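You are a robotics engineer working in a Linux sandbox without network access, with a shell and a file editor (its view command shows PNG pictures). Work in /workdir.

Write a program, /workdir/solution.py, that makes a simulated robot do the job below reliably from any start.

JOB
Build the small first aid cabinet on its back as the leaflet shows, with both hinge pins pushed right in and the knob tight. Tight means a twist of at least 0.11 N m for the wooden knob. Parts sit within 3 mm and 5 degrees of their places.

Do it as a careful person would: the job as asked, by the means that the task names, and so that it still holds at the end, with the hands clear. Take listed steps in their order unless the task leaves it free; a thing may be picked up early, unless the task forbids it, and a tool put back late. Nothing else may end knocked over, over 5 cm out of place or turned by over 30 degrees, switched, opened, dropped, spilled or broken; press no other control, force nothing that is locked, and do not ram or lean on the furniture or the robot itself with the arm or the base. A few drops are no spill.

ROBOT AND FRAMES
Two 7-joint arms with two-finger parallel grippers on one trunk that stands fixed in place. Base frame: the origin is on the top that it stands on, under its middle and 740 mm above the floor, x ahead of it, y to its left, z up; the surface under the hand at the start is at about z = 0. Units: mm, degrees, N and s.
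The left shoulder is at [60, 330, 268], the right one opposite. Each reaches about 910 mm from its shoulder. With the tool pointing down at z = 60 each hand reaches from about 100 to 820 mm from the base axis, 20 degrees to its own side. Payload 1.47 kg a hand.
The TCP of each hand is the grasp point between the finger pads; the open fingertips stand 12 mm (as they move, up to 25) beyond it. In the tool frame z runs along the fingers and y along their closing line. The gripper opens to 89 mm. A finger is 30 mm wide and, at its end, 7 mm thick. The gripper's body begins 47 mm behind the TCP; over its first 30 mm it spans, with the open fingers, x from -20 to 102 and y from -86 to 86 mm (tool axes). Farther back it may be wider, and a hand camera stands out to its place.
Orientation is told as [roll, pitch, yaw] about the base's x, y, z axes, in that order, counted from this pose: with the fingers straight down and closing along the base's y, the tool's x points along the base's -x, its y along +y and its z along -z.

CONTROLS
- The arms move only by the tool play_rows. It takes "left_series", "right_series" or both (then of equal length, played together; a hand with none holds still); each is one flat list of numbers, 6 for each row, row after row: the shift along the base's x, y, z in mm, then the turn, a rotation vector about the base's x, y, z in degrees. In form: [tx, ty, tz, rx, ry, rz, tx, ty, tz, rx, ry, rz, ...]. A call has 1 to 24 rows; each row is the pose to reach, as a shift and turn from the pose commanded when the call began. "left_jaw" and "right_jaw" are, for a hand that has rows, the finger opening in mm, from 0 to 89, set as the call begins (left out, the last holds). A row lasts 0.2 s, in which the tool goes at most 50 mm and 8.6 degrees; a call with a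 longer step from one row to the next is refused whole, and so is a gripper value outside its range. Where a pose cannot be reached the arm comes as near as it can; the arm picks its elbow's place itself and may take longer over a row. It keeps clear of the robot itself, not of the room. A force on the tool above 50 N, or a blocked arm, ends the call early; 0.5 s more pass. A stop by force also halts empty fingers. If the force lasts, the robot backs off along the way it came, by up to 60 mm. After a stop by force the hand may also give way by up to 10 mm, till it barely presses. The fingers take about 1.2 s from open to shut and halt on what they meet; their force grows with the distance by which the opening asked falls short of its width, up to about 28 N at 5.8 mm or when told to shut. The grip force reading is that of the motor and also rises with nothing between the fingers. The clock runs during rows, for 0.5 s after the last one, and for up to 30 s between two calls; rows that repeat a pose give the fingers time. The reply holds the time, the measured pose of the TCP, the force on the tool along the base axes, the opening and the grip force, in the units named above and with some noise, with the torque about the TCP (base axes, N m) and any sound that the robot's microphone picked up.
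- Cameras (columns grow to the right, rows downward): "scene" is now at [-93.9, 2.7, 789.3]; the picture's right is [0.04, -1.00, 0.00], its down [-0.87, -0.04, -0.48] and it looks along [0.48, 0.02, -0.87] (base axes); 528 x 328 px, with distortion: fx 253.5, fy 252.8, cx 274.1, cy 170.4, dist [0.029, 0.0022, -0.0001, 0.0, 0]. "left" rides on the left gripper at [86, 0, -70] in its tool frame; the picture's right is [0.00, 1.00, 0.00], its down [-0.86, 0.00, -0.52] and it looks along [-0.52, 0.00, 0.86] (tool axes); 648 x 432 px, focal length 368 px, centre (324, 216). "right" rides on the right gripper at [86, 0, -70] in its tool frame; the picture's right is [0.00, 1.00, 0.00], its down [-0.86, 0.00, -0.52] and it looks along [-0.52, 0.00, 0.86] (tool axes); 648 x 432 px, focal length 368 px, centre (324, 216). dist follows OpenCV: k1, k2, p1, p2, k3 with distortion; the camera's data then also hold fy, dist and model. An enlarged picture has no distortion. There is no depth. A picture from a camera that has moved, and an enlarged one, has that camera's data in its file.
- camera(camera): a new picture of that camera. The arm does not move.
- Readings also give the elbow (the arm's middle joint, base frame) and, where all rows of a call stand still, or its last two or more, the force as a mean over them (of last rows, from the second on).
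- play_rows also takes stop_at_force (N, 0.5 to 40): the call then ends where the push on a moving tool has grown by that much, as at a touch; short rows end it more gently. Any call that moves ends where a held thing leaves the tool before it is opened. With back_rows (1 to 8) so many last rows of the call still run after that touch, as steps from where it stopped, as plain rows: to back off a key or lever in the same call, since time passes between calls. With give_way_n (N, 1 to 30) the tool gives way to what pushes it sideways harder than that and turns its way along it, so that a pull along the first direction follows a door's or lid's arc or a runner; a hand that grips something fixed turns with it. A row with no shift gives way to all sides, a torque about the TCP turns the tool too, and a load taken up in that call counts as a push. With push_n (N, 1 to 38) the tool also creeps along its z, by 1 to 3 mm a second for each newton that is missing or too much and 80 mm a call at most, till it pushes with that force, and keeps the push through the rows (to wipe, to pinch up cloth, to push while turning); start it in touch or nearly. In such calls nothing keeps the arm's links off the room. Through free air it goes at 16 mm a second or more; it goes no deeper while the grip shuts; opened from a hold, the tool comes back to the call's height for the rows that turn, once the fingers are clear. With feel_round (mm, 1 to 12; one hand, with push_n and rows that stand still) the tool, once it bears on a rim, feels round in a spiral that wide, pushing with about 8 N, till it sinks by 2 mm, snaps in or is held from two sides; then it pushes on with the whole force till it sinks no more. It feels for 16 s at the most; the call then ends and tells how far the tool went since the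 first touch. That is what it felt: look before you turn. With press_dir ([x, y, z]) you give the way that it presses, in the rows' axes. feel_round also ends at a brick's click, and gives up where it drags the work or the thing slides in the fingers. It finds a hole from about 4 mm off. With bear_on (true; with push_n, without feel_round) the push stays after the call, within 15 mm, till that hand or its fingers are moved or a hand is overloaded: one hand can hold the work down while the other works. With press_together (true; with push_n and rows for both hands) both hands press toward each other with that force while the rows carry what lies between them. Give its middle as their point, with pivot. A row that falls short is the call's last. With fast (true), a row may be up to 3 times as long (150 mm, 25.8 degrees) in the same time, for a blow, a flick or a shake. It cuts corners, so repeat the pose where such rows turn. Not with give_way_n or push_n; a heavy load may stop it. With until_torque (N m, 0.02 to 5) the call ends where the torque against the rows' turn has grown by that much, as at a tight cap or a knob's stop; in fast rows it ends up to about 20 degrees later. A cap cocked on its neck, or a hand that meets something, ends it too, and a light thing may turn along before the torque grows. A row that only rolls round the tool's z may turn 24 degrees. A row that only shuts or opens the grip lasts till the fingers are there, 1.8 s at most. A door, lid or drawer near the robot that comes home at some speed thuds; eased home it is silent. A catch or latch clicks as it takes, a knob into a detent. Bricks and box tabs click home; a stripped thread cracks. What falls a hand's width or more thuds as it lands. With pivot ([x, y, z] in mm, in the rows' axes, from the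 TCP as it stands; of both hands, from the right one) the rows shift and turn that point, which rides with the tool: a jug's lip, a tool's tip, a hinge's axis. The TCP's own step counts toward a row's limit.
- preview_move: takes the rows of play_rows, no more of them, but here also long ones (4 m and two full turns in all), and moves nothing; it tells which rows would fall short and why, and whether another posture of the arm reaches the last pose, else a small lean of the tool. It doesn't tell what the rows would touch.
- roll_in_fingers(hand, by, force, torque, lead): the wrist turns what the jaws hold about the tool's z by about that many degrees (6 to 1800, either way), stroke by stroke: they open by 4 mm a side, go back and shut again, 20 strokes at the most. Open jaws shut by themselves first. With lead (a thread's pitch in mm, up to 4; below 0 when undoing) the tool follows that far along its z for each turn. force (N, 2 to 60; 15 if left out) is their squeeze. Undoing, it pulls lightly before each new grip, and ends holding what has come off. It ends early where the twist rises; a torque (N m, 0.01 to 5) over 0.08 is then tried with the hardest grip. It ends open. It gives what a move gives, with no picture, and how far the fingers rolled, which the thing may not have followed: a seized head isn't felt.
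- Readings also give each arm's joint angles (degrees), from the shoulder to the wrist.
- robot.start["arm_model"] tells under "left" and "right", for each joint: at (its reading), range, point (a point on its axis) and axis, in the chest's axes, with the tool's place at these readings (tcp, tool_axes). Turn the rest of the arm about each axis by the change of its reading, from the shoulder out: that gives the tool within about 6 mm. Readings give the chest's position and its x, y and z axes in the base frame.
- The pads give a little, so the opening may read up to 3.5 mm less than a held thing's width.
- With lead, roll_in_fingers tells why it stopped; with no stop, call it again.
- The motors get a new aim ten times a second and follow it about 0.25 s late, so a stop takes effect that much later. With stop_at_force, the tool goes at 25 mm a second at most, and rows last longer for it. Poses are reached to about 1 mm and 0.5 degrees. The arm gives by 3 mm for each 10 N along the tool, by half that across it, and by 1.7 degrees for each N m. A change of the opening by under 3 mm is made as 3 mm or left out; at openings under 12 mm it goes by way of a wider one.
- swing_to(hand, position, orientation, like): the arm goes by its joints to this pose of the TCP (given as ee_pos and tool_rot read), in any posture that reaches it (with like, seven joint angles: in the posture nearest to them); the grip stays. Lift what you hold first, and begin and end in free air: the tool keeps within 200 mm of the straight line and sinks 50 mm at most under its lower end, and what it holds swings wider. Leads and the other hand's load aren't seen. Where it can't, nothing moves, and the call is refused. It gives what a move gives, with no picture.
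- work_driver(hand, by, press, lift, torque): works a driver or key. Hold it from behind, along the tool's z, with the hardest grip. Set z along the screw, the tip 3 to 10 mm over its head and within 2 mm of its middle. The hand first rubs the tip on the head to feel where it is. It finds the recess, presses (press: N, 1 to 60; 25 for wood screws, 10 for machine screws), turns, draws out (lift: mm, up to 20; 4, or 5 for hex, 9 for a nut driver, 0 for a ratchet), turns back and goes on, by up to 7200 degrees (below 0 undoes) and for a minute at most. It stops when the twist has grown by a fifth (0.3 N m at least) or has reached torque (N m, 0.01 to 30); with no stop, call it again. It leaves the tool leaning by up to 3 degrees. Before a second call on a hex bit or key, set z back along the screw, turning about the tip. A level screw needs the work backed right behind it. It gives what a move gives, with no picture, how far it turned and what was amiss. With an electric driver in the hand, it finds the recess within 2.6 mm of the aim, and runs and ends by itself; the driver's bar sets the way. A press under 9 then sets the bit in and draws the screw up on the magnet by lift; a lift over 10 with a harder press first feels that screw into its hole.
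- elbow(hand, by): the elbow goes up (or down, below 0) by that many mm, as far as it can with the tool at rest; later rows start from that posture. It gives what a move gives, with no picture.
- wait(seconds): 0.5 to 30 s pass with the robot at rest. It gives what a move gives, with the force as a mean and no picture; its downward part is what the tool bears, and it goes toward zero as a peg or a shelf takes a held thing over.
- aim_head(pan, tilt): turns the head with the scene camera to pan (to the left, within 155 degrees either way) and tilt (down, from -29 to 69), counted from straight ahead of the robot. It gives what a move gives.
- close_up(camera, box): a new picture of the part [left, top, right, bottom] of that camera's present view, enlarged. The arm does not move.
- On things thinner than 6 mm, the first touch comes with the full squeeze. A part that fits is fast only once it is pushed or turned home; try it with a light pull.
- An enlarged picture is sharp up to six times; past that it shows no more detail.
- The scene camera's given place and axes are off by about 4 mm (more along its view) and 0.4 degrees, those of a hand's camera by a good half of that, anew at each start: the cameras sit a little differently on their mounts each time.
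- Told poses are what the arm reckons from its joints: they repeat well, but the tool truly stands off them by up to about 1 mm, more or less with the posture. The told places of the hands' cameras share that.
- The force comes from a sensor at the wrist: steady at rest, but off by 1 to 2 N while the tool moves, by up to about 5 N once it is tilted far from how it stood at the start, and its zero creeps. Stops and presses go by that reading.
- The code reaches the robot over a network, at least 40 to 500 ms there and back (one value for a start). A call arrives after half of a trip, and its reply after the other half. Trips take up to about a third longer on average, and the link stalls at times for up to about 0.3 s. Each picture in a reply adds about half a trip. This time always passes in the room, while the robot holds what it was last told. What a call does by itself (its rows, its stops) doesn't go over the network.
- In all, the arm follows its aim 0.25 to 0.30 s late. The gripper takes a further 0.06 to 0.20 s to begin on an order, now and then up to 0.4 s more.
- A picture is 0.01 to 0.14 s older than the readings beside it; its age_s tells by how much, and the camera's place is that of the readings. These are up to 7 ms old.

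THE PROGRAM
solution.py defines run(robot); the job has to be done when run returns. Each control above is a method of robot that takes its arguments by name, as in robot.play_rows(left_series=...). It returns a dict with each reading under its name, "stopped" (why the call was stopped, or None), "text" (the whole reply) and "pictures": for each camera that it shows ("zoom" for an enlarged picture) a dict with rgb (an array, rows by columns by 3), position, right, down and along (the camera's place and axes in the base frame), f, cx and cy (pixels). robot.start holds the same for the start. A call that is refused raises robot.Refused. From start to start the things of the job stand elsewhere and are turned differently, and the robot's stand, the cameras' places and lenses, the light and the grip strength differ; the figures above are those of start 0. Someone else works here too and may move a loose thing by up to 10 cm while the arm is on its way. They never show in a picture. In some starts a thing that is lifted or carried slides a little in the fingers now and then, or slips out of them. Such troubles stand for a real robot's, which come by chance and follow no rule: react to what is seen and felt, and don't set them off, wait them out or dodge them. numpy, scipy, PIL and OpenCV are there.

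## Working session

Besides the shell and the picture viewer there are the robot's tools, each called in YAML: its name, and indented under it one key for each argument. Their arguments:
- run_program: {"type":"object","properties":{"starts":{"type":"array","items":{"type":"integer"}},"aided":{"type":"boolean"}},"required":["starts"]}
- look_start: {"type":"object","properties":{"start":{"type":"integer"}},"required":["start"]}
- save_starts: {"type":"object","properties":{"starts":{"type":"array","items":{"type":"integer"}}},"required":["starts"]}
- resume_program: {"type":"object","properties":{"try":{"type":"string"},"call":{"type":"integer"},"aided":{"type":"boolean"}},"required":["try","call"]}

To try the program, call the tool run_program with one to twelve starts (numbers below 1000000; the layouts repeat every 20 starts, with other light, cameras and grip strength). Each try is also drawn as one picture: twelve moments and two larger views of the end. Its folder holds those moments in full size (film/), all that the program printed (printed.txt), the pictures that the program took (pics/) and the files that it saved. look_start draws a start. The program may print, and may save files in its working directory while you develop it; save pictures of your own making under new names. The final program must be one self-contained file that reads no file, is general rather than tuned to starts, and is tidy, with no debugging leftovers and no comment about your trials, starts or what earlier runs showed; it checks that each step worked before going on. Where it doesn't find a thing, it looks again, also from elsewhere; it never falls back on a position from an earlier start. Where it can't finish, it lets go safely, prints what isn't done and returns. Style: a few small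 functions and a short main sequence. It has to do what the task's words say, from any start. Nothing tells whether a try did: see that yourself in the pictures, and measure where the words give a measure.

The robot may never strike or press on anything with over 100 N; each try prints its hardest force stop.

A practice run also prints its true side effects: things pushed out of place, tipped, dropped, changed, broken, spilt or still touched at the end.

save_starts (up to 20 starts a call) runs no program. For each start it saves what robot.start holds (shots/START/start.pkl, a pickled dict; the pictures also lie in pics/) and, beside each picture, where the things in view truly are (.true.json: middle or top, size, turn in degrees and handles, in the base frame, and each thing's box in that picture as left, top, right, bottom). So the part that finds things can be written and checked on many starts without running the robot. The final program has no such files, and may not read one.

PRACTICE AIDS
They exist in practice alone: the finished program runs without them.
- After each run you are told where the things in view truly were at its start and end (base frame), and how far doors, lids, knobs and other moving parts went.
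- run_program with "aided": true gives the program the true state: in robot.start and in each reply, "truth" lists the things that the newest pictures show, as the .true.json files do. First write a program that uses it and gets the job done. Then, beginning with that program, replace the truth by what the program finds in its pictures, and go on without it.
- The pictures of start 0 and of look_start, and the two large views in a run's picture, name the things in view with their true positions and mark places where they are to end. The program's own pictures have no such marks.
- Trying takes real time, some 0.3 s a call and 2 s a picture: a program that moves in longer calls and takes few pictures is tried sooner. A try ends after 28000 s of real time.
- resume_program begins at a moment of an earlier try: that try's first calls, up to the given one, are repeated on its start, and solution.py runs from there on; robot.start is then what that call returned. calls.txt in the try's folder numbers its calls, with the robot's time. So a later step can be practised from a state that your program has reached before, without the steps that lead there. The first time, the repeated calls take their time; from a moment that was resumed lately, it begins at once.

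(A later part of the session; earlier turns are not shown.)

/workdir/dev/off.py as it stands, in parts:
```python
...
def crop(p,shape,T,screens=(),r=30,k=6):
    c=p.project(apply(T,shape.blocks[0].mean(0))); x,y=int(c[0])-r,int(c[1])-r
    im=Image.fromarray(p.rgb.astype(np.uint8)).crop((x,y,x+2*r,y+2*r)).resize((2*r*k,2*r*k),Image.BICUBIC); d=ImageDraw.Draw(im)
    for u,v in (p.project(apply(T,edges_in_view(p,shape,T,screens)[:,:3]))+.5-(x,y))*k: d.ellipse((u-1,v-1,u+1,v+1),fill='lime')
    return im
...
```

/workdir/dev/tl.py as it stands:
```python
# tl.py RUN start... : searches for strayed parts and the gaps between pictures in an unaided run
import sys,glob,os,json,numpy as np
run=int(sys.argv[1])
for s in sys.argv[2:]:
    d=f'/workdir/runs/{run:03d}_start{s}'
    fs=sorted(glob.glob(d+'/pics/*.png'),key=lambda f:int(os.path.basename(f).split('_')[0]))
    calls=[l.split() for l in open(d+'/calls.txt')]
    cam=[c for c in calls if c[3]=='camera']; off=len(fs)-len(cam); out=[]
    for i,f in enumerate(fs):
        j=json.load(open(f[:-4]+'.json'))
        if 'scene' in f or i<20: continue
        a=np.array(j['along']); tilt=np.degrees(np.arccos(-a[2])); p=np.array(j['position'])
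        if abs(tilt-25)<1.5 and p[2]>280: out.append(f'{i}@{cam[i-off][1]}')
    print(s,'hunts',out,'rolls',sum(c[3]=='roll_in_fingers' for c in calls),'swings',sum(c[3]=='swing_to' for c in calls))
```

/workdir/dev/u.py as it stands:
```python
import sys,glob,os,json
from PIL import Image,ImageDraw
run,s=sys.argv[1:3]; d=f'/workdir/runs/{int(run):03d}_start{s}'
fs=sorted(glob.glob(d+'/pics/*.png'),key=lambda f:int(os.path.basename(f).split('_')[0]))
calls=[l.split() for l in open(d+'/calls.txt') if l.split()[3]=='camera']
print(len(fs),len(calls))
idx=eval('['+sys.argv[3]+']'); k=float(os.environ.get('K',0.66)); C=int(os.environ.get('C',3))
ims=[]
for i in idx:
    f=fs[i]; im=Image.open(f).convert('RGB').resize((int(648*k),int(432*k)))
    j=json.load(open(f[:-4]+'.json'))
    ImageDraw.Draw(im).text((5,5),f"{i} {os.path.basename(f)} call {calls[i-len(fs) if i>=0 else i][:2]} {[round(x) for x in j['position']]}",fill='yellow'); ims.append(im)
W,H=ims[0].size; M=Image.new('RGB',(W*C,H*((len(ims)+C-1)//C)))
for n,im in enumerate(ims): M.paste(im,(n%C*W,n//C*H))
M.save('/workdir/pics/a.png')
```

```bash
sed -n 1,26p /workdir/solution.py; sed -n 400,604p /workdir/solution.py; sed -n 703,748p /workdir/solution.py
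```

```text
"""Builds the first aid cabinet of the leaflet, lying on its back.

Every part is found by fitting its outline to pictures of the hand cameras; the scene camera only
shows where the leaflet stands, to keep the hands off it. Each step is checked, and tried again if
it did not work. A pose is a 4 x 4 matrix in mm. A part's origin is the middle of its top face,
with x along its length and z up.
"""
import itertools
from contextlib import suppress
from dataclasses import dataclass, replace

import cv2
import numpy as np
from scipy.spatial.transform import Rotation


class Trouble(Exception):
    """A step did not work."""


class Blocked(Trouble):
    """A hand did not get where it was sent."""


# ---------------------------------------------------------------- poses


TRAVEL_HEIGHT, ROOM = 190, 14
EASY_POSTURE = [-34, -32, 0, 135, 0, 78, -124]


def finger_reach(opening):
    """How far the fingertips stand beyond the grasp point."""
    return np.interp(opening, [12, 30, 45, 60, 70, 89], [25.2, 25, 23.8, 21, 18.5, 12])


def hull(opening):
    """Points round a hand: its fingers, its camera, its body and the wrist."""
    fingers = [(x, s * y, z) for x in (-18, 18) for s in (-1, 1)
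               for y, z in ((opening / 2 + 8, -25), (opening / 3 + 56, 42), (opening / 3 + 56, 75))]
    rings = [apply(pose(yaw=yaw), (np.interp(z, [45, 160, 200], [40, 50, 65]), 0, z))
             for yaw in range(0, 360, 30) for z in range(45, 300, 30)]
    return fingers + rings + list(itertools.product((-104, -70), (-22, 22), (45, 95)))


class Hand:
    """One arm. Its pose has z up along the fingers, y along their closing line, and the camera towards -x."""

    def __init__(self, robot, name, leaflet):
        self.robot, self.name, self.leaflet = robot, name, leaflet
        self.side = 1 if name == "left" else -1
        self.shoulder = np.array([60, 330 * self.side])
        self.reading = robot.start
        self.mount = inv(self.now()) @ camera_pose(robot.start["pictures"][name])
        self.part = self.held = self.way = None  # what it holds, how, and by which way

    def read(self, key):
        return np.array(self.reading[f"{self.name}_{key}"])

    def now(self):
        return pose(*self.read("ee_pos"), *self.read("tool_rot")[::-1])

    def gap(self, goal):
        """The largest of the mm and degrees by which the hand is off a pose."""
        return np.abs(as_step(inv(goal) @ self.now())).max()

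    def outward(self, T):
        """The direction from the shoulder to a pose."""
        return np.degrees(np.arctan2(*(T[:2, 3] - self.shoulder)[::-1]))

    def twist(self, T):
        """How far the wrist is from mid-range at a pose; near a half turn, on the side where it is now."""
        bias = 0.1 * self.side * self.read("joint angles")[6]
        return bias + wrap(yaw_of(T) - self.outward(T) - 180 - bias)

    def between(self, start, goal, share):
        """A pose on the straight way to a goal, with the wrist turning within its range."""
        first, last = (self.outward(T) + 180 + self.twist(T) for T in (start, goal))
        lean = pose(yaw=-first) @ start
        tilt = as_step(pose(yaw=-last) @ goal @ inv(lean))[3:]
        T = pose(yaw=first + share * (last - first)) @ nudge(np.r_[0, 0, 0, share * tilt]) @ lean
        T[:3, 3] = start[:3, 3] + share * (goal - start)[:3, 3]
        return T

    def line(self, start, goal, stride, turn=7.0):
        half = as_step(inv(start) @ self.between(start, goal, 0.5))
        count = int(2 * max(np.linalg.norm(half[:3]) / stride, np.linalg.norm(half[3:]) / turn)) + 1
        return [self.between(start, goal, (i + 1) / count) for i in range(count)]

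    def route(self, goal):
        """The corners of a way up, over everything on the table, and down to a goal."""
        return [pose(z=max(TRAVEL_HEIGHT - T[2, 3], 0)) @ T for T in (self.now(), goal)] + [goal]

    def series(self, poses):
        now, rows = self.now(), [np.zeros(6)]
        for T in poses:
            turn = as_step(T @ inv(now))[3:]
            turn = min(turn, turn - 360 * unit(turn), key=lambda v: np.linalg.norm(v - rows[-1][3:]))
            rows.append(np.r_[(T - now)[:3, 3], turn])
        return {f"{self.name}_series": np.round(rows[1:], 2).ravel().tolist()}

    def room(self, poses, opening):
        """How far the hand keeps from the leaflet and the wall at the poses."""
        points = hull(opening)
        return min(self.leaflet.clearance(apply(T, points)) for T in poses)

    def reaches(self, opening, goal, *further):
        """Whether the hand can travel to a goal and on through further poses."""
        corners = [self.now(), *self.route(goal), *further]
        fine, coarse = ([T for a, b in zip(corners, corners[1:]) for T in self.line(a, b, *steps)]
                        for steps in ((15, 7), (200, 60)))
        try:
            return (self.room(fine, opening) > ROOM
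                    and "short" not in self.robot.preview_move(**self.series(coarse))["text"])
        except self.robot.Refused:
            return False

    def play(self, poses, **options):
        """Goes through the poses, a row each; tells whether that was stopped."""
        self.reading = self.robot.play_rows(**self.series(poses), **options)
        if self.part:
            self.part.last = self.now() @ self.held
            if self.read("grip_width") < self.part.width - 4:
                part, self.part = self.part, None
                self.grip(part.width + 10)  # or the fingers might catch it again and drag it along
                raise Trouble(f"the {part.name} slipped out of the fingers")
        return bool(self.reading["stopped"])

    def move(self, goal, stride=40.0, settle=2):
        """A straight move through free air."""
        path = self.line(self.now(), goal, stride) + [goal] * settle
        for i in range(0, len(path), 22):
            poses = path[i:i + 22]
            if self.play(poses) or self.gap(poses[-1]) > 8:
                raise Blocked(f"the {self.name} hand does not get through")

    def push(self, shift, force, stride=5.0):
        """A slow shift that ends where it meets that force; tells whether it did."""
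        goal = pose(*shift) @ self.now()
        stride = max(stride, np.linalg.norm(shift) / 21)
        return self.play(self.line(self.now(), goal, stride) + [goal], stop_at_force=force)

    def peck(self, start, shift, force, stride=1.5):
        """A push from a pose close by. The arm makes no tiny steps, hence the detour."""
        detour = pose(z=4) @ start @ pose(yaw=1.5)
        path = self.line(start, pose(*shift) @ start, stride)
        return self.play([*self.line(self.now(), detour, 40), start, start, *path, path[-1]], stop_at_force=force)

    def shift_load(self, goal, stride=40.0):
        self.move(goal @ inv(self.held), stride)

    def offset(self, target):
        """Where the load is, along and about the axes of its target."""
        return as_step(inv(target) @ self.now() @ self.held)

    def raise_elbow(self):
        """Turning the hand swings the elbow aside bit by bit, till a joint runs out of room; this undoes that."""
        if abs(self.read("joint angles")[2]) > 20:
            self.reading = self.robot.elbow(hand=self.name, by=300)

    def travel(self, goal):
        for T in self.route(goal):
            if T is goal or self.gap(T) > 2:
                self.raise_elbow()
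                self.move(T, settle=2 * (T is goal))

    def park(self):
        """Goes aside, and there into a posture that leaves all joints room."""
        aside = pose(310, 500 * self.side, 300, 90 * self.side)
        with suppress(Blocked):
            if self.gap(aside) > 5:
                self.travel(aside)
        if self.now()[2, 3] < TRAVEL_HEIGHT - 10:
            self.push(20 * unit(self.now()[:3, 3]), 10)  # away from the trunk
            raise Trouble(f"the {self.name} hand does not get up")
        if self.gap(aside) > 5 or np.abs(self.read("joint angles") - EASY_POSTURE).max() > 20:
            self.reading = self.robot.swing_to(hand=self.name, position=aside[:3, 3].tolist(),
                                               orientation=[0, 0, 90 * self.side], like=EASY_POSTURE)

    def grip(self, opening, at=None):
        self.play([self.now() if at is None else at], **{f"{self.name}_jaw": float(opening)})
        return float(self.read("grip_width"))

    def let_go(self):
        self.part = None
        self.grip(min(self.read("grip_width") + 8, 89))
        self.move(pose(z=60) @ self.now(), stride=20)

    def look(self):
        half = self.read("grip_width") / 2
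        fingers = [block(34, 18, 47, -finger_reach(2 * half) - 2, 0, s * (half + 8)) for s in (-1, 1)]
        links = [block(36, 28, 47, 8, 0, s * (half + 13)) for s in (-1, 1)]
        data = self.robot.camera(camera=self.name)["pictures"][self.name]
        return Picture(data, self.now() @ self.mount, [(self.now(), np.array(fingers + links))])

    def light_across_fingers(self, heights):
        """Places along the closing line, and at which of them a new picture shows other than the black fingers."""
        across, pic = np.arange(-14, 14, 0.05), self.look()
        red = pic.colours(pic.project(apply(self.now(), [[(-15, y, z) for y in across] for z in heights])))[..., 0]
        return across, red > 1.5 * np.percentile(red, 10) + 11

    def viewpoint(self, target, away, yaw, tilt=10.0):
        """The pose from which the camera looks at a point, tilt degrees forward of straight down."""
        T = pose(yaw=yaw * self.side, pitch=31 - tilt)
        T[:3, 3] = target - apply(T @ self.mount, (0, 0, away))
        return T


# ---------------------------------------------------------------- finding things

@dataclass
class Part:
    name: str
    shape: Shape
    area: tuple            # where the search begins, at the height of the waiting part's origin
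    sure: float            # the likeness that counts as found
    width: float           # between the fingers
    grasp: tuple           # the grasp point's x and z from the origin, along the hand's axes
    depth: float           # how far it goes into its place
    gates: list            # the (x, y, z, yaw) from the back panel that its way leads through; it turns at the last
    alike: tuple = (0,)    # turns that leave it the same
    first: object = None   # where it was first seen
    last: object = None    # where it was last held or missed, as long as it is not built in


LOOSE, TOPPLED, ANYHOW = (4, 4, 0.3, 0.1, 0.05, 2), (1, 4, 4, 8, 1, 0.1), (8, 8, 15, 3, 10, 5)
FLOORS = 0, 12, 18, 78, 90
LOOKOUTS = [(0, 0, 90), (0, 0, 180), (0, -110, 90), (0, 110, 90), (0, 0, 260), (110, 0, 180), (-80, 0, 135),
            (80, -160, 135), (80, 160, 135), (0, -220, 180), (0, 220, 180)]


class Cabinet:
    """What is built so far, and the pose of its back panel."""

    def __init__(self):
        self.parts, self.pose = [(PANEL, np.eye(4))], pose(350, 0, 12, -90)

    def covers(self, points):
        """Whether any of the points is in, under or within 4 mm of something that is built."""
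        low, high = joined(self.parts).blocks.swapaxes(0, 1)
        p = apply(inv(self.pose), points).reshape(-1, 1, 3)
        return np.any(np.all(p < high + 4, -1) & np.all((p > low - 4)[..., :2], -1))

    def clearance(self, T):
        """How far a pose is from the back panel, seen from above."""
        return np.linalg.norm(np.maximum(abs(inv(self.pose) @ T)[:2, 3] - PANEL.blocks[0, 1, :2], 0))

    def screens(self):
        return [(self.pose, joined(self.parts).blocks)]

    def includes(self, shape, T):
        """Whether what passes for a shape at a pose is a piece of the cabinet."""
        low, high = joined(self.parts).blocks.swapaxes(0, 1)
        p = apply(inv(self.pose) @ T, shape.blocks[0].mean(0))
        return np.any(np.all((low - 2 < p) & (p < high + 2), -1))

    def locate(self, hand):
        top = max(place[2, 3] for _, place in self.parts)
        shape = joined([(shape, pose(z=-top) @ place) for shape, place in self.parts])
        for pic in lookouts(hand, self.pose[:3, 3] + (0, 0, top), 420):
            poses = sightings(shape, self.pose[2, 3] + top, pic, 0.5)
            if poses:
                turn = 180 * (abs(wrap(yaw_of(poses[0]) - yaw_of(self.pose))) > 90)
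                self.pose = poses[0] @ pose(z=-top, yaw=turn)
                return
        raise Trouble("the cabinet is not to be seen")

    def refit(self, hand, pic, spread=(3, 3, 0.2, 0.05, 0.05, 1)):
        """Brings the pose up to date from a close picture; tells whether that shows the cabinet."""
        load = [(hand.now() @ hand.held, hand.part.shape.blocks)] if hand.part else []
        T, _ = fit(joined(self.parts), self.pose, [pic], spread, load)
        shows = likeness(joined(self.parts), T, pic, load, np.max) > 0.25
        if shows:
            self.pose = pose(*T[:2, 3], self.pose[2, 3], yaw_of(T))
        return shows
```

run_program:
  starts: [350,351,352,353,354,355,356,358,367,377,379,380]

```text
start 350: the program ran to its end; ended at 2227 s after 1057 calls; force stops 0; side effects: none; picture: runs/095_start350/film.png
truly, at the start (base frame, mm): cabinet back panel middle [385.0, 20.0, 6.0], turned -90.0 degrees; hinge side middle [365.0, 252.0, 47.0], turned 180.0 degrees; plain side middle [365.0, 201.0, 41.0], turned 180.0 degrees; end board middle [366.0, 421.0, 46.0], turned -90.0 degrees; grooved shelf middle [365.0, 333.0, 42.0], turned -90.0 degrees; end board middle [365.0, 377.0, 46.0], turned -90.0 degrees; grooved shelf middle [365.0, 289.0, 42.0], turned -90.0 degrees; divider middle [355.0, -451.0, 30.0], turned -28.0 degrees; guard rail middle [191.0, 158.0, 6.0], turned -6.0 degrees; guard rail middle [156.0, -40.0, 6.0], turned 22.0 degrees; guard rail middle [224.0, -36.0, 6.0], turned -4.0 degrees; glazed cabinet door middle [360.0, -238.0, 30.0], turned 180.0 degrees; hinge pin middle [231.0, -386.0, 13.0], turned -118.0 degrees; hinge pin middle [271.0, -407.0, 13.0], turned -118.0 degrees; wooden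 knob middle [577.0, -288.0, 15.0], turned -128.0 degrees; board stand middle [365.0, 311.0, 15.0], turned -90.0 degrees
truly, at the end (base frame, mm): cabinet back panel middle [385.0, 20.0, 6.0], turned -90.0 degrees; hinge side middle [295.0, 20.0, 46.0], turned -90.0 degrees; plain side middle [468.0, 20.0, 40.0], turned 90.0 degrees; grooved shelf middle [385.0, -22.0, 41.0], turned 90.0 degrees; grooved shelf middle [385.0, 62.0, 41.0], turned -90.0 degrees; divider middle [385.0, 20.0, 37.0], turned 90.0 degrees; guard rail middle [386.0, 36.0, 72.0], turned 90.0 degrees; guard rail middle [386.0, 120.0, 72.0], turned -90.0 degrees; guard rail middle [386.0, -48.0, 72.0], turned -90.0 degrees; glazed cabinet door middle [378.0, 20.0, 90.0], turned -90.0 degrees; hinge pin middle [288.0, 148.0, 84.0], turned 90.0 degrees; wooden knob middle [456.0, 20.0, 105.0], turned -27.0 degrees; red knob middle [305.0, 565.0, 16.0], turned -90.0 degrees; pin block middle [306.0, -426.0, 8.0], turned -118.0 degrees; short glazing bead middle [415.0, 560.0, 9.0], turned -90.0 degrees; short glazing bead middle [415.0, 605.0, 9.0], turned -90.0 degrees

start 351: the program ran to its end; ended at 1978 s after 922 calls; force stops 0; side effects: none; picture: runs/095_start351/film.png
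truly, at the start (base frame, mm): cabinet back panel middle [386.0, -49.0, 6.0], turned -95.0 degrees; hinge side middle [337.0, 201.0, 47.0], turned -167.0 degrees; plain side middle [348.0, 152.0, 41.0], turned -167.0 degrees; end board middle [300.0, 367.0, 46.0], turned -77.0 degrees; grooved shelf middle [319.0, 281.0, 42.0], turned -77.0 degrees; end board middle [310.0, 324.0, 46.0], turned -77.0 degrees; grooved shelf middle [329.0, 238.0, 42.0], turned -77.0 degrees; divider middle [241.0, -483.0, 30.0], turned 12.0 degrees; guard rail middle [191.0, 9.0, 6.0], turned 19.0 degrees; guard rail middle [162.0, -207.0, 6.0], turned -18.0 degrees; guard rail middle [250.0, -52.0, 6.0], turned 1.0 degrees; glazed cabinet door middle [366.0, -327.0, 30.0], turned 178.0 degrees; wooden knob middle [365.0, -497.0, 15.0], turned -84.0 degrees; leaflet middle [629.0, -80.0, 133.0], turned -90.0 degrees; door rest middle [366.0, -334.0, 9.0], turned -2.0 degrees; board stand middle [324.0, 259.0, 15.0], turned -77.0 degrees
truly, at the end (base frame, mm): cabinet back panel middle [385.0, -49.0, 6.0], turned -95.0 degrees; hinge side middle [296.0, -41.0, 46.0], turned -95.0 degrees; plain side middle [469.0, -55.0, 40.0], turned 85.0 degrees; end board middle [375.0, -174.0, 45.0], turned -95.0 degrees; grooved shelf middle [382.0, -90.0, 41.0], turned 85.0 degrees; end board middle [396.0, 77.0, 45.0], turned -95.0 degrees; grooved shelf middle [389.0, -6.0, 41.0], turned -95.0 degrees; divider middle [386.0, -48.0, 37.0], turned 85.0 degrees; guard rail middle [387.0, -33.0, 72.0], turned 85.0 degrees; guard rail middle [394.0, 51.0, 72.0], turned -95.0 degrees; guard rail middle [380.0, -116.0, 72.0], turned -95.0 degrees; glazed cabinet door middle [379.0, -49.0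, 90.0], turned -95.0 degrees; hinge pin middle [301.0, 88.0, 84.0], turned 86.0 degrees; wooden knob middle [457.0, -55.0, 105.0], turned 8.0 degrees; red knob middle [305.0, 465.0, 16.0], turned -90.0 degrees; long glazing bead middle [380.0, 550.0, 9.0], turned 0.0 degrees

start 352: the program ran to its end; ended at 1610 s after 820 calls; force stops 0; side effects: none; picture: runs/095_start352/film.png
truly, at the start (base frame, mm): cabinet back panel middle [387.0, 22.0, 6.0], turned -87.0 degrees; hinge side middle [336.0, 304.0, 47.0], turned 170.0 degrees; plain side middle [327.0, 254.0, 41.0], turned 170.0 degrees; end board middle [366.0, 471.0, 46.0], turned -100.0 degrees; grooved shelf middle [350.0, 384.0, 42.0], turned -100.0 degrees; end board middle [358.0, 427.0, 46.0], turned -100.0 degrees; grooved shelf middle [343.0, 341.0, 42.0], turned -100.0 degrees; divider middle [344.0, -404.0, 30.0], turned 14.0 degrees; guard rail middle [165.0, 119.0, 6.0], turned -30.0 degrees; guard rail middle [197.0, -58.0, 6.0], turned 0.0 degrees; guard rail middle [239.0, 47.0, 6.0], turned -4.0 degrees; glazed cabinet door middle [360.0, -238.0, 30.0], turned 180.0 degrees; hinge pin middle [208.0, -438.0, 13.0], turned -76.0 degrees; hinge pin middle [252.0, -427.0, 13.0], turned -76.0 degrees; wooden knob middle [443.0, -435.0, 15.0], turned -120.0 degrees; leaflet middle [615.0, 77.0, 133.0], turned -90.0 degrees
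truly, at the end (base frame, mm): cabinet back panel middle [387.0, 23.0, 6.0], turned -86.0 degrees; hinge side middle [297.0, 17.0, 46.0], turned -86.0 degrees; plain side middle [470.0, 28.0, 40.0], turned 94.0 degrees; end board middle [395.0, -103.0, 45.0], turned -86.0 degrees; grooved shelf middle [390.0, -19.0, 41.0], turned 94.0 degrees; end board middle [380.0, 149.0, 45.0], turned -86.0 degrees; grooved shelf middle [385.0, 65.0, 41.0], turned -86.0 degrees; divider middle [388.0, 23.0, 37.0], turned 94.0 degrees; guard rail middle [381.0, 122.0, 72.0], turned 94.0 degrees; guard rail middle [386.0, 39.0, 72.0], turned -86.0 degrees; guard rail middle [391.0, -45.0, 72.0], turned 94.0 degrees; glazed cabinet door middle [380.0, 22.0, 90.0], turned -86.0 degrees; hinge pin middle [282.0, 145.0, 84.0], turned 93.0 degrees; wooden knob middle [457.0, 27.0, 105.0], turned -19.0 degrees; red knob middle [305.0, 565.0, 16.0], turned -90.0 degrees; pin block middle [291.0, -418.0, 8.0], turned -76.0 degrees

start 353: the program ran to its end; ended at 2965 s after 1498 calls; force stops 0; side effects: none; picture: runs/095_start353/film.png
truly, at the start (base frame, mm): cabinet back panel middle [405.0, -68.0, 6.0], turned -97.0 degrees; hinge side middle [303.0, 206.0, 47.0], turned 164.0 degrees; plain side middle [289.0, 158.0, 41.0], turned 164.0 degrees; end board middle [351.0, 369.0, 46.0], turned -106.0 degrees; grooved shelf middle [326.0, 284.0, 42.0], turned -106.0 degrees; end board middle [339.0, 327.0, 46.0], turned -106.0 degrees; grooved shelf middle [314.0, 242.0, 42.0], turned -106.0 degrees; divider middle [347.0, -571.0, 30.0], turned -35.0 degrees; guard rail middle [130.0, -51.0, 6.0], turned -18.0 degrees; guard rail middle [196.0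, -195.0, 6.0], turned -2.0 degrees; guard rail middle [223.0, 0.0, 6.0], turned -13.0 degrees; glazed cabinet door middle [374.0, -338.0, 30.0], turned 179.0 degrees; hinge pin middle [269.0, -517.0, 13.0], turned -125.0 degrees; wooden knob middle [546.0, -500.0, 15.0], turned -105.0 degrees; door rest middle [374.0, -344.0, 9.0], turned -1.0 degrees; board stand middle [320.0, 263.0, 15.0], turned -106.0 degrees
truly, at the end (base frame, mm): cabinet back panel middle [404.0, -68.0, 6.0], turned -97.0 degrees; hinge side middle [315.0, -57.0, 46.0], turned -97.0 degrees; plain side middle [487.0, -78.0, 40.0], turned 83.0 degrees; end board middle [389.0, -193.0, 45.0], turned -97.0 degrees; grooved shelf middle [400.0, -109.0, 41.0], turned 83.0 degrees; end board middle [421.0, 57.0, 45.0], turned -97.0 degrees; grooved shelf middle [410.0, -26.0, 41.0], turned -97.0 degrees; divider middle [405.0, -68.0, 37.0], turned 83.0 degrees; guard rail middle [418.0, 31.0, 72.0], turned -97.0 degrees; guard rail middle [407.0, -52.0, 72.0], turned -97.0 degrees; guard rail middle [396.0, -135.0, 72.0], turned -97.0 degrees; glazed cabinet door middle [398.0, -68.0, 90.0], turned -97.0 degrees; hinge pin middle [329.0, 101.0, 73.0], turned 83.0 degrees; wooden knob middle [546.0, -500.0, 15.0], turned -105.0 degrees; red knob middle [305.0, 465.0, 16.0], turned -90.0 degrees; pin block middle [302.0, -540.0, 8.0], turned -124.0 degrees
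Stopped: the pin does not go right in. Not done: hinge pin, knob.

start 354: the program ran to its end; ended at 1606 s after 904 calls; force stops 0; side effects: none; picture: runs/095_start354/film.png
truly, at the start (base frame, mm): cabinet back panel middle [367.0, 15.0, 6.0], turned -89.0 degrees; hinge side middle [379.0, 295.0, 47.0], turned 173.0 degrees; plain side middle [373.0, 245.0, 41.0], turned 173.0 degrees; end board middle [398.0, 463.0, 46.0], turned -97.0 degrees; grooved shelf middle [388.0, 376.0, 42.0], turned -97.0 degrees; end board middle [393.0, 419.0, 46.0], turned -97.0 degrees; grooved shelf middle [383.0, 332.0, 42.0], turned -97.0 degrees; divider middle [313.0, -399.0, 30.0], turned 4.0 degrees; guard rail middle [179.0, 126.0, 6.0], turned 13.0 degrees; guard rail middle [158.0, -70.0, 6.0], turned 16.0 degrees; guard rail middle [230.0, 29.0, 6.0], turned -4.0 degrees; glazed cabinet door middle [360.0, -238.0, 30.0], turned 180.0 degrees; hinge pin middle [218.0, -406.0, 13.0], turned -86.0 degrees; wooden knob middle [539.0, -319.0, 15.0], turned -88.0 degrees; board stand middle [385.0, 354.0, 15.0], turned -97.0 degrees; door rest middle [360.0, -245.0, 9.0], turned 0.0 degrees
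truly, at the end (base frame, mm): cabinet back panel middle [366.0, 16.0, 6.0], turned -89.0 degrees; hinge side middle [276.0, 14.0, 46.0], turned -89.0 degrees; plain side middle [450.0, 18.0, 40.0], turned 91.0 degrees; end board middle [368.0, -110.0, 45.0], turned -89.0 degrees; grooved shelf middle [367.0, -26.0, 41.0], turned 91.0 degrees; end board middle [364.0, 143.0, 45.0], turned -89.0 degrees; grooved shelf middle [366.0, 59.0, 41.0], turned -89.0 degrees; divider middle [366.0, 16.0, 37.0], turned 91.0 degrees; guard rail middle [366.0, 33.0, 72.0], turned 91.0 degrees; guard rail middle [365.0, 116.0, 72.0], turned -89.0 degrees; guard rail middle [368.0, -52.0, 72.0], turned 91.0 degrees; glazed cabinet door middle [359.0, 15.0, 90.0], turned -89.0 degrees; wooden knob middle [437.0, 16.0, 105.0], turned -170.0 degrees; red knob middle [305.0, 565.0, 16.0], turned -90.0 degrees; pin block middle [258.0, -403.0, 8.0], turned -86.0 degrees; short glazing bead middle [415.0, 560.0, 9.0], turned -90.0 degrees

start 355: the program ran to its end; ended at 1671 s after 871 calls; force stops 0; side effects: none; picture: runs/095_start355/film.png
truly, at the start (base frame, mm): cabinet back panel middle [381.0, 24.0, 6.0], turned -92.0 degrees; hinge side middle [299.0, 302.0, 47.0], turned -166.0 degrees; plain side middle [311.0, 253.0, 41.0], turned -166.0 degrees; end board middle [259.0, 467.0, 46.0], turned -76.0 degrees; grooved shelf middle [280.0, 381.0, 42.0], turned -76.0 degrees; end board middle [270.0, 424.0, 46.0], turned -76.0 degrees; grooved shelf middle [290.0, 339.0, 42.0], turned -76.0 degrees; divider middle [318.0, -431.0, 30.0], turned -7.0 degrees; guard rail middle [178.0, 103.0, 6.0], turned 17.0 degrees; guard rail middle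 [150.0, -81.0, 6.0], turned -9.0 degrees; guard rail middle [242.0, 36.0, 6.0], turned 9.0 degrees; glazed cabinet door middle [360.0, -238.0, 30.0], turned 180.0 degrees; hinge pin middle [179.0, -413.0, 13.0], turned -97.0 degrees; hinge pin middle [224.0, -419.0, 13.0], turned -97.0 degrees; wooden knob middle [538.0, -359.0, 15.0], turned -100.0 degrees; board stand middle [285.0, 360.0, 15.0], turned -76.0 degrees
truly, at the end (base frame, mm): cabinet back panel middle [381.0, 24.0, 6.0], turned -92.0 degrees; hinge side middle [291.0, 27.0, 46.0], turned -92.0 degrees; plain side middle [464.0, 21.0, 40.0], turned 88.0 degrees; end board middle [377.0, -102.0, 45.0], turned -92.0 degrees; grooved shelf middle [380.0, -18.0, 41.0], turned 88.0 degrees; end board middle [386.0, 150.0, 45.0], turned -92.0 degrees; grooved shelf middle [383.0, 66.0, 41.0], turned -92.0 degrees; divider middle [381.0, 24.0, 37.0], turned 88.0 degrees; guard rail middle [382.0, 40.0, 72.0], turned 88.0 degrees; guard rail middle [385.0, 124.0, 72.0], turned -92.0 degrees; guard rail middle [379.0, -44.0, 72.0], turned 88.0 degrees; glazed cabinet door middle [373.0, 24.0, 90.0], turned -92.0 degrees; hinge pin middle [280.0, -102.0, 84.0], turned -90.0 degrees; hinge pin middle [288.0, 155.0, 84.0], turned 87.0 degrees; wooden knob middle [451.0, 21.0, 105.0], turned 175.0 degrees; red knob middle [305.0, 565.0, 16.0], turned -90.0 degrees

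start 356: the program ran to its end; ended at 1670 s after 846 calls; force stops 0; side effects: none; picture: runs/095_start356/film.png
truly, at the start (base frame, mm): cabinet back panel middle [392.0, 34.0, 6.0], turned -96.0 degrees; hinge side middle [334.0, 290.0, 47.0], turned -174.0 degrees; plain side middle [339.0, 240.0, 41.0], turned -174.0 degrees; end board middle [317.0, 459.0, 46.0], turned -84.0 degrees; grooved shelf middle [326.0, 371.0, 42.0], turned -84.0 degrees; end board middle [321.0, 415.0, 46.0], turned -84.0 degrees; grooved shelf middle [330.0, 327.0, 42.0], turned -84.0 degrees; divider middle [323.0, -438.0, 30.0], turned 0.0 degrees; guard rail middle [132.0, 8.0, 6.0], turned -15.0 degrees; guard rail middle [193.0, -103.0, 6.0], turned 5.0 degrees; guard rail middle [240.0, 72.0, 6.0], turned 4.0 degrees; glazed cabinet door middle [373.0, -250.0, 30.0], turned 180.0 degrees; hinge pin middle [228.0, -438.0, 13.0], turned -90.0 degrees; wooden knob middle [432.0, -385.0, 15.0], turned -77.0 degrees; leaflet middle [629.0, 20.0, 133.0], turned -90.0 degrees; door rest middle [373.0, -257.0, 9.0], turned 0.0 degrees
truly, at the end (base frame, mm): cabinet back panel middle [392.0, 37.0, 6.0], turned -95.0 degrees; hinge side middle [303.0, 45.0, 46.0], turned -95.0 degrees; plain side middle [475.0, 29.0, 40.0], turned 85.0 degrees; end board middle [380.0, -89.0, 45.0], turned -95.0 degrees; grooved shelf middle [388.0, -5.0, 41.0], turned 85.0 degrees; end board middle [404.0, 162.0, 45.0], turned -95.0 degrees; grooved shelf middle [396.0, 79.0, 41.0], turned -95.0 degrees; divider middle [392.0, 36.0, 37.0], turned 85.0 degrees; guard rail middle [402.0, 136.0, 72.0], turned 85.0 degrees; guard rail middle [394.0, 53.0,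 72.0], turned -95.0 degrees; guard rail middle [386.0, -31.0, 72.0], turned 85.0 degrees; glazed cabinet door middle [385.0, 37.0, 90.0], turned -95.0 degrees; wooden knob middle [463.0, 30.0, 105.0], turned -165.0 degrees; red knob middle [305.0, 565.0, 16.0], turned -90.0 degrees; pin block middle [268.0, -438.0, 8.0], turned -90.0 degrees; short glazing bead middle [415.0, 560.0, 9.0], turned -90.0 degrees

start 358: the program ran to its end; ended at 2043 s after 939 calls; force stops 0; side effects: none; picture: runs/095_start358/film.png
truly, at the start (base frame, mm): cabinet back panel middle [379.0, 20.0, 6.0], turned -94.0 degrees; hinge side middle [379.0, 281.0, 47.0], turned 163.0 degrees; plain side middle [364.0, 233.0, 41.0], turned 163.0 degrees; end board middle [430.0, 443.0, 46.0], turned -107.0 degrees; grooved shelf middle [404.0, 359.0, 42.0], turned -107.0 degrees; end board middle [417.0, 401.0, 46.0], turned -107.0 degrees; grooved shelf middle [391.0, 317.0, 42.0], turned -107.0 degrees; divider middle [321.0, -445.0, 30.0], turned -20.0 degrees; guard rail middle [162.0, 142.0, 6.0], turned 19.0 degrees; guard rail middle [170.0, -32.0, 6.0], turned 21.0 degrees; guard rail middle [245.0, 36.0, 6.0], turned 0.0 degrees; glazed cabinet door middle [360.0, -238.0, 30.0], turned 180.0 degrees; hinge pin middle [190.0, -396.0, 13.0], turned -110.0 degrees; hinge pin middle [232.0, -412.0, 13.0], turned -110.0 degrees; wooden knob middle [503.0, -406.0, 15.0], turned -52.0 degrees; board stand middle [397.0, 338.0, 15.0], turned -107.0 degrees
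truly, at the end (base frame, mm): cabinet back panel middle [379.0, 21.0, 6.0], turned -94.0 degrees; hinge side middle [289.0, 27.0, 46.0], turned -94.0 degrees; plain side middle [462.0, 15.0, 40.0], turned 86.0 degrees; end board middle [370.0, -105.0, 45.0], turned -94.0 degrees; grooved shelf middle [376.0, -21.0, 41.0], turned 86.0 degrees; end board middle [389.0, 146.0, 45.0], turned -94.0 degrees; grooved shelf middle [382.0, 63.0, 41.0], turned -94.0 degrees; divider middle [379.0, 21.0, 37.0], turned 86.0 degrees; guard rail middle [386.0, 120.0, 72.0], turned 86.0 degrees; guard rail middle [380.0, 37.0, 72.0], turned -94.0 degrees; guard rail middle [374.0, -47.0, 72.0], turned 86.0 degrees; glazed cabinet door middle [372.0, 22.0, 90.0], turned -94.0 degrees; hinge pin middle [292.0, 156.0, 84.0], turned 85.0 degrees; hinge pin middle [273.0, -100.0, 84.0], turned -95.0 degrees; wooden knob middle [450.0, 17.0, 105.0], turned -137.0 degrees; red knob middle [305.0, 565.0, 16.0], turned -90.0 degrees

start 367: the program ran to its end; ended at 1896 s after 915 calls; force stops 0; side effects: none; picture: runs/095_start367/film.png
truly, at the start (base frame, mm): cabinet back panel middle [394.0, 38.0, 6.0], turned -86.0 degrees; hinge side middle [363.0, 300.0, 47.0], turned -166.0 degrees; plain side middle [375.0, 251.0, 41.0], turned -166.0 degrees; end board middle [322.0, 464.0, 46.0], turned -76.0 degrees; grooved shelf middle [343.0, 379.0, 42.0], turned -76.0 degrees; end board middle [333.0, 422.0, 46.0], turned -76.0 degrees; grooved shelf middle [354.0, 336.0, 42.0], turned -76.0 degrees; divider middle [350.0, -406.0, 30.0], turned 3.0 degrees; guard rail middle [189.0, 130.0, 6.0], turned 5.0 degrees; guard rail middle [158.0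, -83.0, 6.0], turned 17.0 degrees; guard rail middle [231.0, 46.0, 6.0], turned 5.0 degrees; glazed cabinet door middle [360.0, -238.0, 30.0], turned 180.0 degrees; hinge pin middle [211.0, -413.0, 13.0], turned -87.0 degrees; hinge pin middle [255.0, -411.0, 13.0], turned -87.0 degrees; wooden knob middle [575.0, -392.0, 15.0], turned -127.0 degrees; board stand middle [349.0, 358.0, 15.0], turned -76.0 degrees
truly, at the end (base frame, mm): cabinet back panel middle [394.0, 38.0, 6.0], turned -86.0 degrees; hinge side middle [304.0, 31.0, 46.0], turned -86.0 degrees; plain side middle [477.0, 44.0, 40.0], turned 94.0 degrees; end board middle [403.0, -88.0, 45.0], turned -86.0 degrees; grooved shelf middle [397.0, -4.0, 41.0], turned 94.0 degrees; end board middle [384.0, 163.0, 45.0], turned -86.0 degrees; grooved shelf middle [390.0, 80.0, 41.0], turned -86.0 degrees; divider middle [393.0, 38.0, 37.0], turned 94.0 degrees; guard rail middle [392.0, 53.0, 72.0], turned 95.0 degrees; guard rail middle [385.0, 137.0, 72.0], turned -86.0 degrees; guard rail middle [398.0, -30.0, 72.0], turned 95.0 degrees; glazed cabinet door middle [387.0, 37.0, 90.0], turned -85.0 degrees; wooden knob middle [464.0, 44.0, 105.0], turned 151.0 degrees; red knob middle [305.0, 565.0, 16.0], turned -90.0 degrees; pin block middle [295.0, -409.0, 8.0], turned -87.0 degrees; short glazing bead middle [415.0, 560.0, 9.0], turned -90.0 degrees

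start 377: the program ran to its end; ended at 1512 s after 826 calls; force stops 0; side effects: none; picture: runs/095_start377/film.png
truly, at the start (base frame, mm): cabinet back panel middle [385.0, -55.0, 6.0], turned -93.0 degrees; hinge side middle [273.0, 192.0, 47.0], turned 170.0 degrees; plain side middle [264.0, 142.0, 41.0], turned 170.0 degrees; end board middle [302.0, 358.0, 46.0], turned -100.0 degrees; grooved shelf middle [287.0, 272.0, 42.0], turned -100.0 degrees; end board middle [295.0, 315.0, 46.0], turned -100.0 degrees; grooved shelf middle [280.0, 228.0, 42.0], turned -100.0 degrees; divider middle [261.0, -555.0, 30.0], turned -35.0 degrees; guard rail middle [141.0, -16.0, 6.0], turned -15.0 degrees; guard rail middle [174.0, -205.0, 6.0], turned -9.0 degrees; guard rail middle [218.0, -15.0, 6.0], turned 7.0 degrees; glazed cabinet door middle [366.0, -323.0, 30.0], turned -179.0 degrees; wooden knob middle [514.0, -501.0, 15.0], turned -74.0 degrees; leaflet middle [624.0, -84.0, 133.0], turned -89.0 degrees; door rest middle [366.0, -329.0, 9.0], turned 1.0 degrees; board stand middle [283.0, 250.0, 15.0], turned -100.0 degrees
truly, at the end (base frame, mm): cabinet back panel middle [385.0, -55.0, 6.0], turned -93.0 degrees; hinge side middle [295.0, -50.0, 46.0], turned -93.0 degrees; plain side middle [468.0, -59.0, 40.0], turned 87.0 degrees; end board middle [379.0, -180.0, 45.0], turned -93.0 degrees; grooved shelf middle [383.0, -97.0, 41.0], turned 87.0 degrees; end board middle [391.0, 71.0, 45.0], turned -93.0 degrees; grooved shelf middle [387.0, -13.0, 41.0], turned -93.0 degrees; divider middle [385.0, -55.0, 37.0], turned 87.0 degrees; guard rail middle [390.0, 45.0, 72.0], turned -93.0 degrees; guard rail middle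 [386.0, -39.0, 72.0], turned -93.0 degrees; guard rail middle [382.0, -122.0, 72.0], turned -93.0 degrees; glazed cabinet door middle [377.0, -54.0, 90.0], turned -93.0 degrees; wooden knob middle [454.0, -57.0, 105.0], turned 19.0 degrees; red knob middle [305.0, 465.0, 16.0], turned -90.0 degrees; long glazing bead middle [380.0, 550.0, 9.0], turned 0.0 degrees; pin block middle [216.0, -523.0, 8.0], turned -125.0 degrees

start 379: the program ran to its end; ended at 1626 s after 859 calls; force stops 0; side effects: none; picture: runs/095_start379/film.png
truly, at the start (base frame, mm): cabinet back panel middle [316.0, -19.0, 6.0], turned -90.0 degrees; hinge side middle [258.0, 239.0, 47.0], turned -172.0 degrees; plain side middle [265.0, 188.0, 41.0], turned -172.0 degrees; end board middle [234.0, 406.0, 46.0], turned -82.0 degrees; grooved shelf middle [246.0, 319.0, 42.0], turned -82.0 degrees; end board middle [240.0, 363.0, 46.0], turned -82.0 degrees; grooved shelf middle [253.0, 275.0, 42.0], turned -82.0 degrees; divider middle [320.0, -449.0, 30.0], turned -5.0 degrees; guard rail middle [99.0, 63.0, 6.0], turned 5.0 degrees; guard rail middle [126.0, -178.0, 6.0], turned 3.0 degrees; guard rail middle [170.0, -52.0, 6.0], turned 9.0 degrees; glazed cabinet door middle [313.0, -276.0, 30.0], turned 179.0 degrees; hinge pin middle [225.0, -440.0, 13.0], turned -95.0 degrees; wooden knob middle [497.0, -360.0, 15.0], turned -109.0 degrees; door rest middle [312.0, -283.0, 9.0], turned -1.0 degrees; leaflet middle [579.0, -30.0, 133.0], turned -90.0 degrees
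truly, at the end (base frame, mm): cabinet back panel middle [315.0, -18.0, 6.0], turned -90.0 degrees; hinge side middle [225.0, -19.0, 46.0], turned -90.0 degrees; plain side middle [398.0, -17.0, 40.0], turned 90.0 degrees; end board middle [316.0, -144.0, 45.0], turned -90.0 degrees; grooved shelf middle [316.0, -60.0, 41.0], turned 90.0 degrees; end board middle [315.0, 108.0, 45.0], turned -90.0 degrees; grooved shelf middle [315.0, 24.0, 41.0], turned -89.0 degrees; divider middle [316.0, -18.0, 37.0], turned 91.0 degrees; guard rail middle [315.0, 82.0, 72.0], turned 91.0 degrees; guard rail middle [315.0, -2.0, 72.0], turned -89.0 degrees; guard rail middle [316.0, -86.0, 72.0], turned -90.0 degrees; glazed cabinet door middle [308.0, -19.0, 90.0], turned -90.0 degrees; wooden knob middle [386.0, -19.0, 105.0], turned -6.0 degrees; red knob middle [255.0, 515.0, 16.0], turned -90.0 degrees; short glazing bead middle [365.0, 510.0, 9.0], turned -90.0 degrees; pin block middle [264.0, -444.0, 8.0], turned -95.0 degrees

start 380: the program ran to its end; ended at 1862 s after 866 calls; force stops 0; side effects: none; picture: runs/095_start380/film.png
truly, at the start (base frame, mm): cabinet back panel middle [387.0, 39.0, 6.0], turned -91.0 degrees; hinge side middle [363.0, 278.0, 47.0], turned -169.0 degrees; plain side middle [372.0, 228.0, 41.0], turned -169.0 degrees; end board middle [331.0, 444.0, 46.0], turned -79.0 degrees; grooved shelf middle [348.0, 358.0, 42.0], turned -79.0 degrees; end board middle [339.0, 401.0, 46.0], turned -79.0 degrees; grooved shelf middle [356.0, 314.0, 42.0], turned -79.0 degrees; divider middle [341.0, -396.0, 30.0], turned 6.0 degrees; guard rail middle [178.0, 117.0, 6.0], turned -2.0 degrees; guard rail middle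 [135.0, -24.0, 6.0], turned -3.0 degrees; guard rail middle [265.0, 73.0, 6.0], turned -1.0 degrees; glazed cabinet door middle [360.0, -238.0, 30.0], turned 180.0 degrees; hinge pin middle [202.0, -409.0, 13.0], turned -84.0 degrees; hinge pin middle [247.0, -405.0, 13.0], turned -84.0 degrees; wooden knob middle [587.0, -291.0, 15.0], turned -122.0 degrees; board stand middle [352.0, 336.0, 15.0], turned -79.0 degrees
truly, at the end (base frame, mm): cabinet back panel middle [387.0, 39.0, 6.0], turned -91.0 degrees; hinge side middle [297.0, 40.0, 46.0], turned -91.0 degrees; plain side middle [471.0, 37.0, 40.0], turned 89.0 degrees; end board middle [385.0, -87.0, 45.0], turned -91.0 degrees; grooved shelf middle [386.0, -3.0, 41.0], turned 89.0 degrees; end board middle [391.0, 165.0, 45.0], turned -91.0 degrees; grooved shelf middle [389.0, 81.0, 41.0], turned -91.0 degrees; divider middle [387.0, 39.0, 37.0], turned 89.0 degrees; guard rail middle [387.0, 55.0, 72.0], turned 89.0 degrees; guard rail middle [390.0, 139.0, 72.0], turned -91.0 degrees; guard rail middle [385.0, -29.0, 72.0], turned 89.0 degrees; glazed cabinet door middle [381.0, 38.0, 90.0], turned -91.0 degrees; wooden knob middle [458.0, 37.0, 105.0], turned -31.0 degrees; red knob middle [305.0, 565.0, 16.0], turned -90.0 degrees; pin block middle [286.0, -401.0, 8.0], turned -85.0 degrees; short glazing bead middle [415.0, 560.0, 9.0], turned -90.0 degrees
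```

```bash
cd /workdir/dev; python3 tl.py 95 350 351 352 353 354 355 356 358 367 377 379 380; ls /workdir/runs/095_start353/pics | wc -l; K=0.3 C=9 python3 u.py 95 353 "*range(120,192)"
```

```text
350 hunts ['149@1679.2', '150@1687.1', '151@1695.1', '152@1711.1'] rolls 3 swings 12
351 hunts ['120@1140.7', '121@1147.9'] rolls 3 swings 11
352 hunts [] rolls 3 swings 6
353 hunts ['140@1474.3', '141@1482.0'] rolls 0 swings 9
354 hunts ['114@900.4', '115@907.0'] rolls 3 swings 13
355 hunts ['113@956.5', '114@963.6'] rolls 3 swings 13
356 hunts [] rolls 3 swings 8
358 hunts ['111@1113.0', '112@1122.3'] rolls 3 swings 9
367 hunts ['104@826.9', '105@833.9'] rolls 3 swings 14
377 hunts [] rolls 3 swings 10
379 hunts ['151@1330.2', '152@1335.1'] rolls 3 swings 11
380 hunts ['111@1075.2', '112@1083.7'] rolls 3 swings 11
406
203 200
```

View /workdir/pics/a.png

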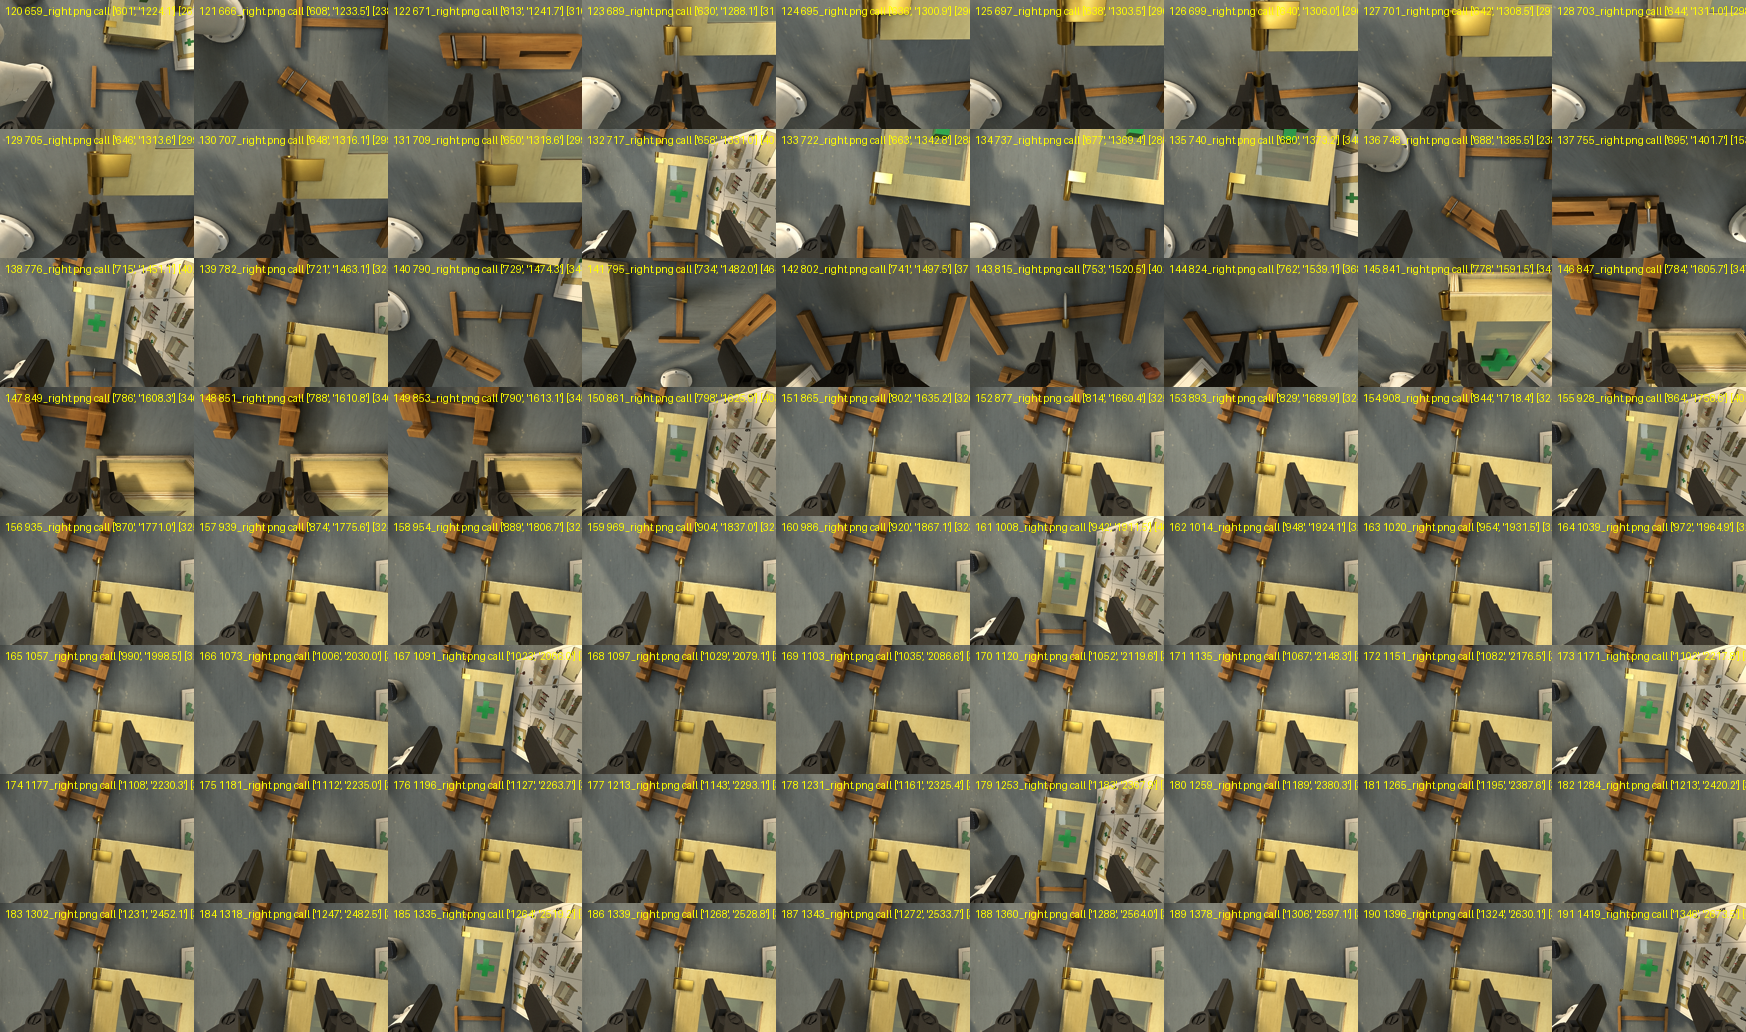

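```bash
cd /workdir/dev; cat > crop.py <<'E'
# crop.py RUN START l,t,r,b i,j,k
import sys,glob,os,json
from PIL import Image,ImageDraw
run,s=sys.argv[1:3]; d=f'/workdir/runs/{int(run):03d}_start{s}'
fs=sorted(glob.glob(d+'/pics/*.png'),key=lambda f:int(os.path.basename(f).split('_')[0]))
k=float(os.environ.get('K',2)); C=int(os.environ.get('C',5)); ims=[]
for a in sys.argv[3:]:
    b,ii=a.split(':'); b=eval(b)
    for i in eval('['+ii+']'):
        im=Image.open(fs[i]).convert('RGB').crop(b); im=im.resize((int(im.width*k),int(im.height*k)),Image.BICUBIC)
        ImageDraw.Draw(im).text((4,4),f'{i} {os.path.basename(fs[i])}',fill='cyan'); ims.append(im)
W,H=max(i.width for i in ims),max(i.height for i in ims); M=Image.new('RGB',(W*C,H*((len(ims)+C-1)//C)))
for n,im in enumerate(ims): M.paste(im,(n%C*W,n//C*H))
M.save('/workdir/pics/a.png')
E
K=1.7 C=6 python3 crop.py 95 353 "240,170,410,432:144,145,146,147,148,149" "240,60,410,322:151,152,153,154,157,201"; ls /workdir/runs/095_start353/film
```

```text
00_0s.png
01_77s.png
02_138s.png
03_282s.png
04_550s.png
05_758s.png
06_1042s.png
07_1288s.png
08_1763s.png
09_2408s.png
10_2671s.png
11_2965s.png
```

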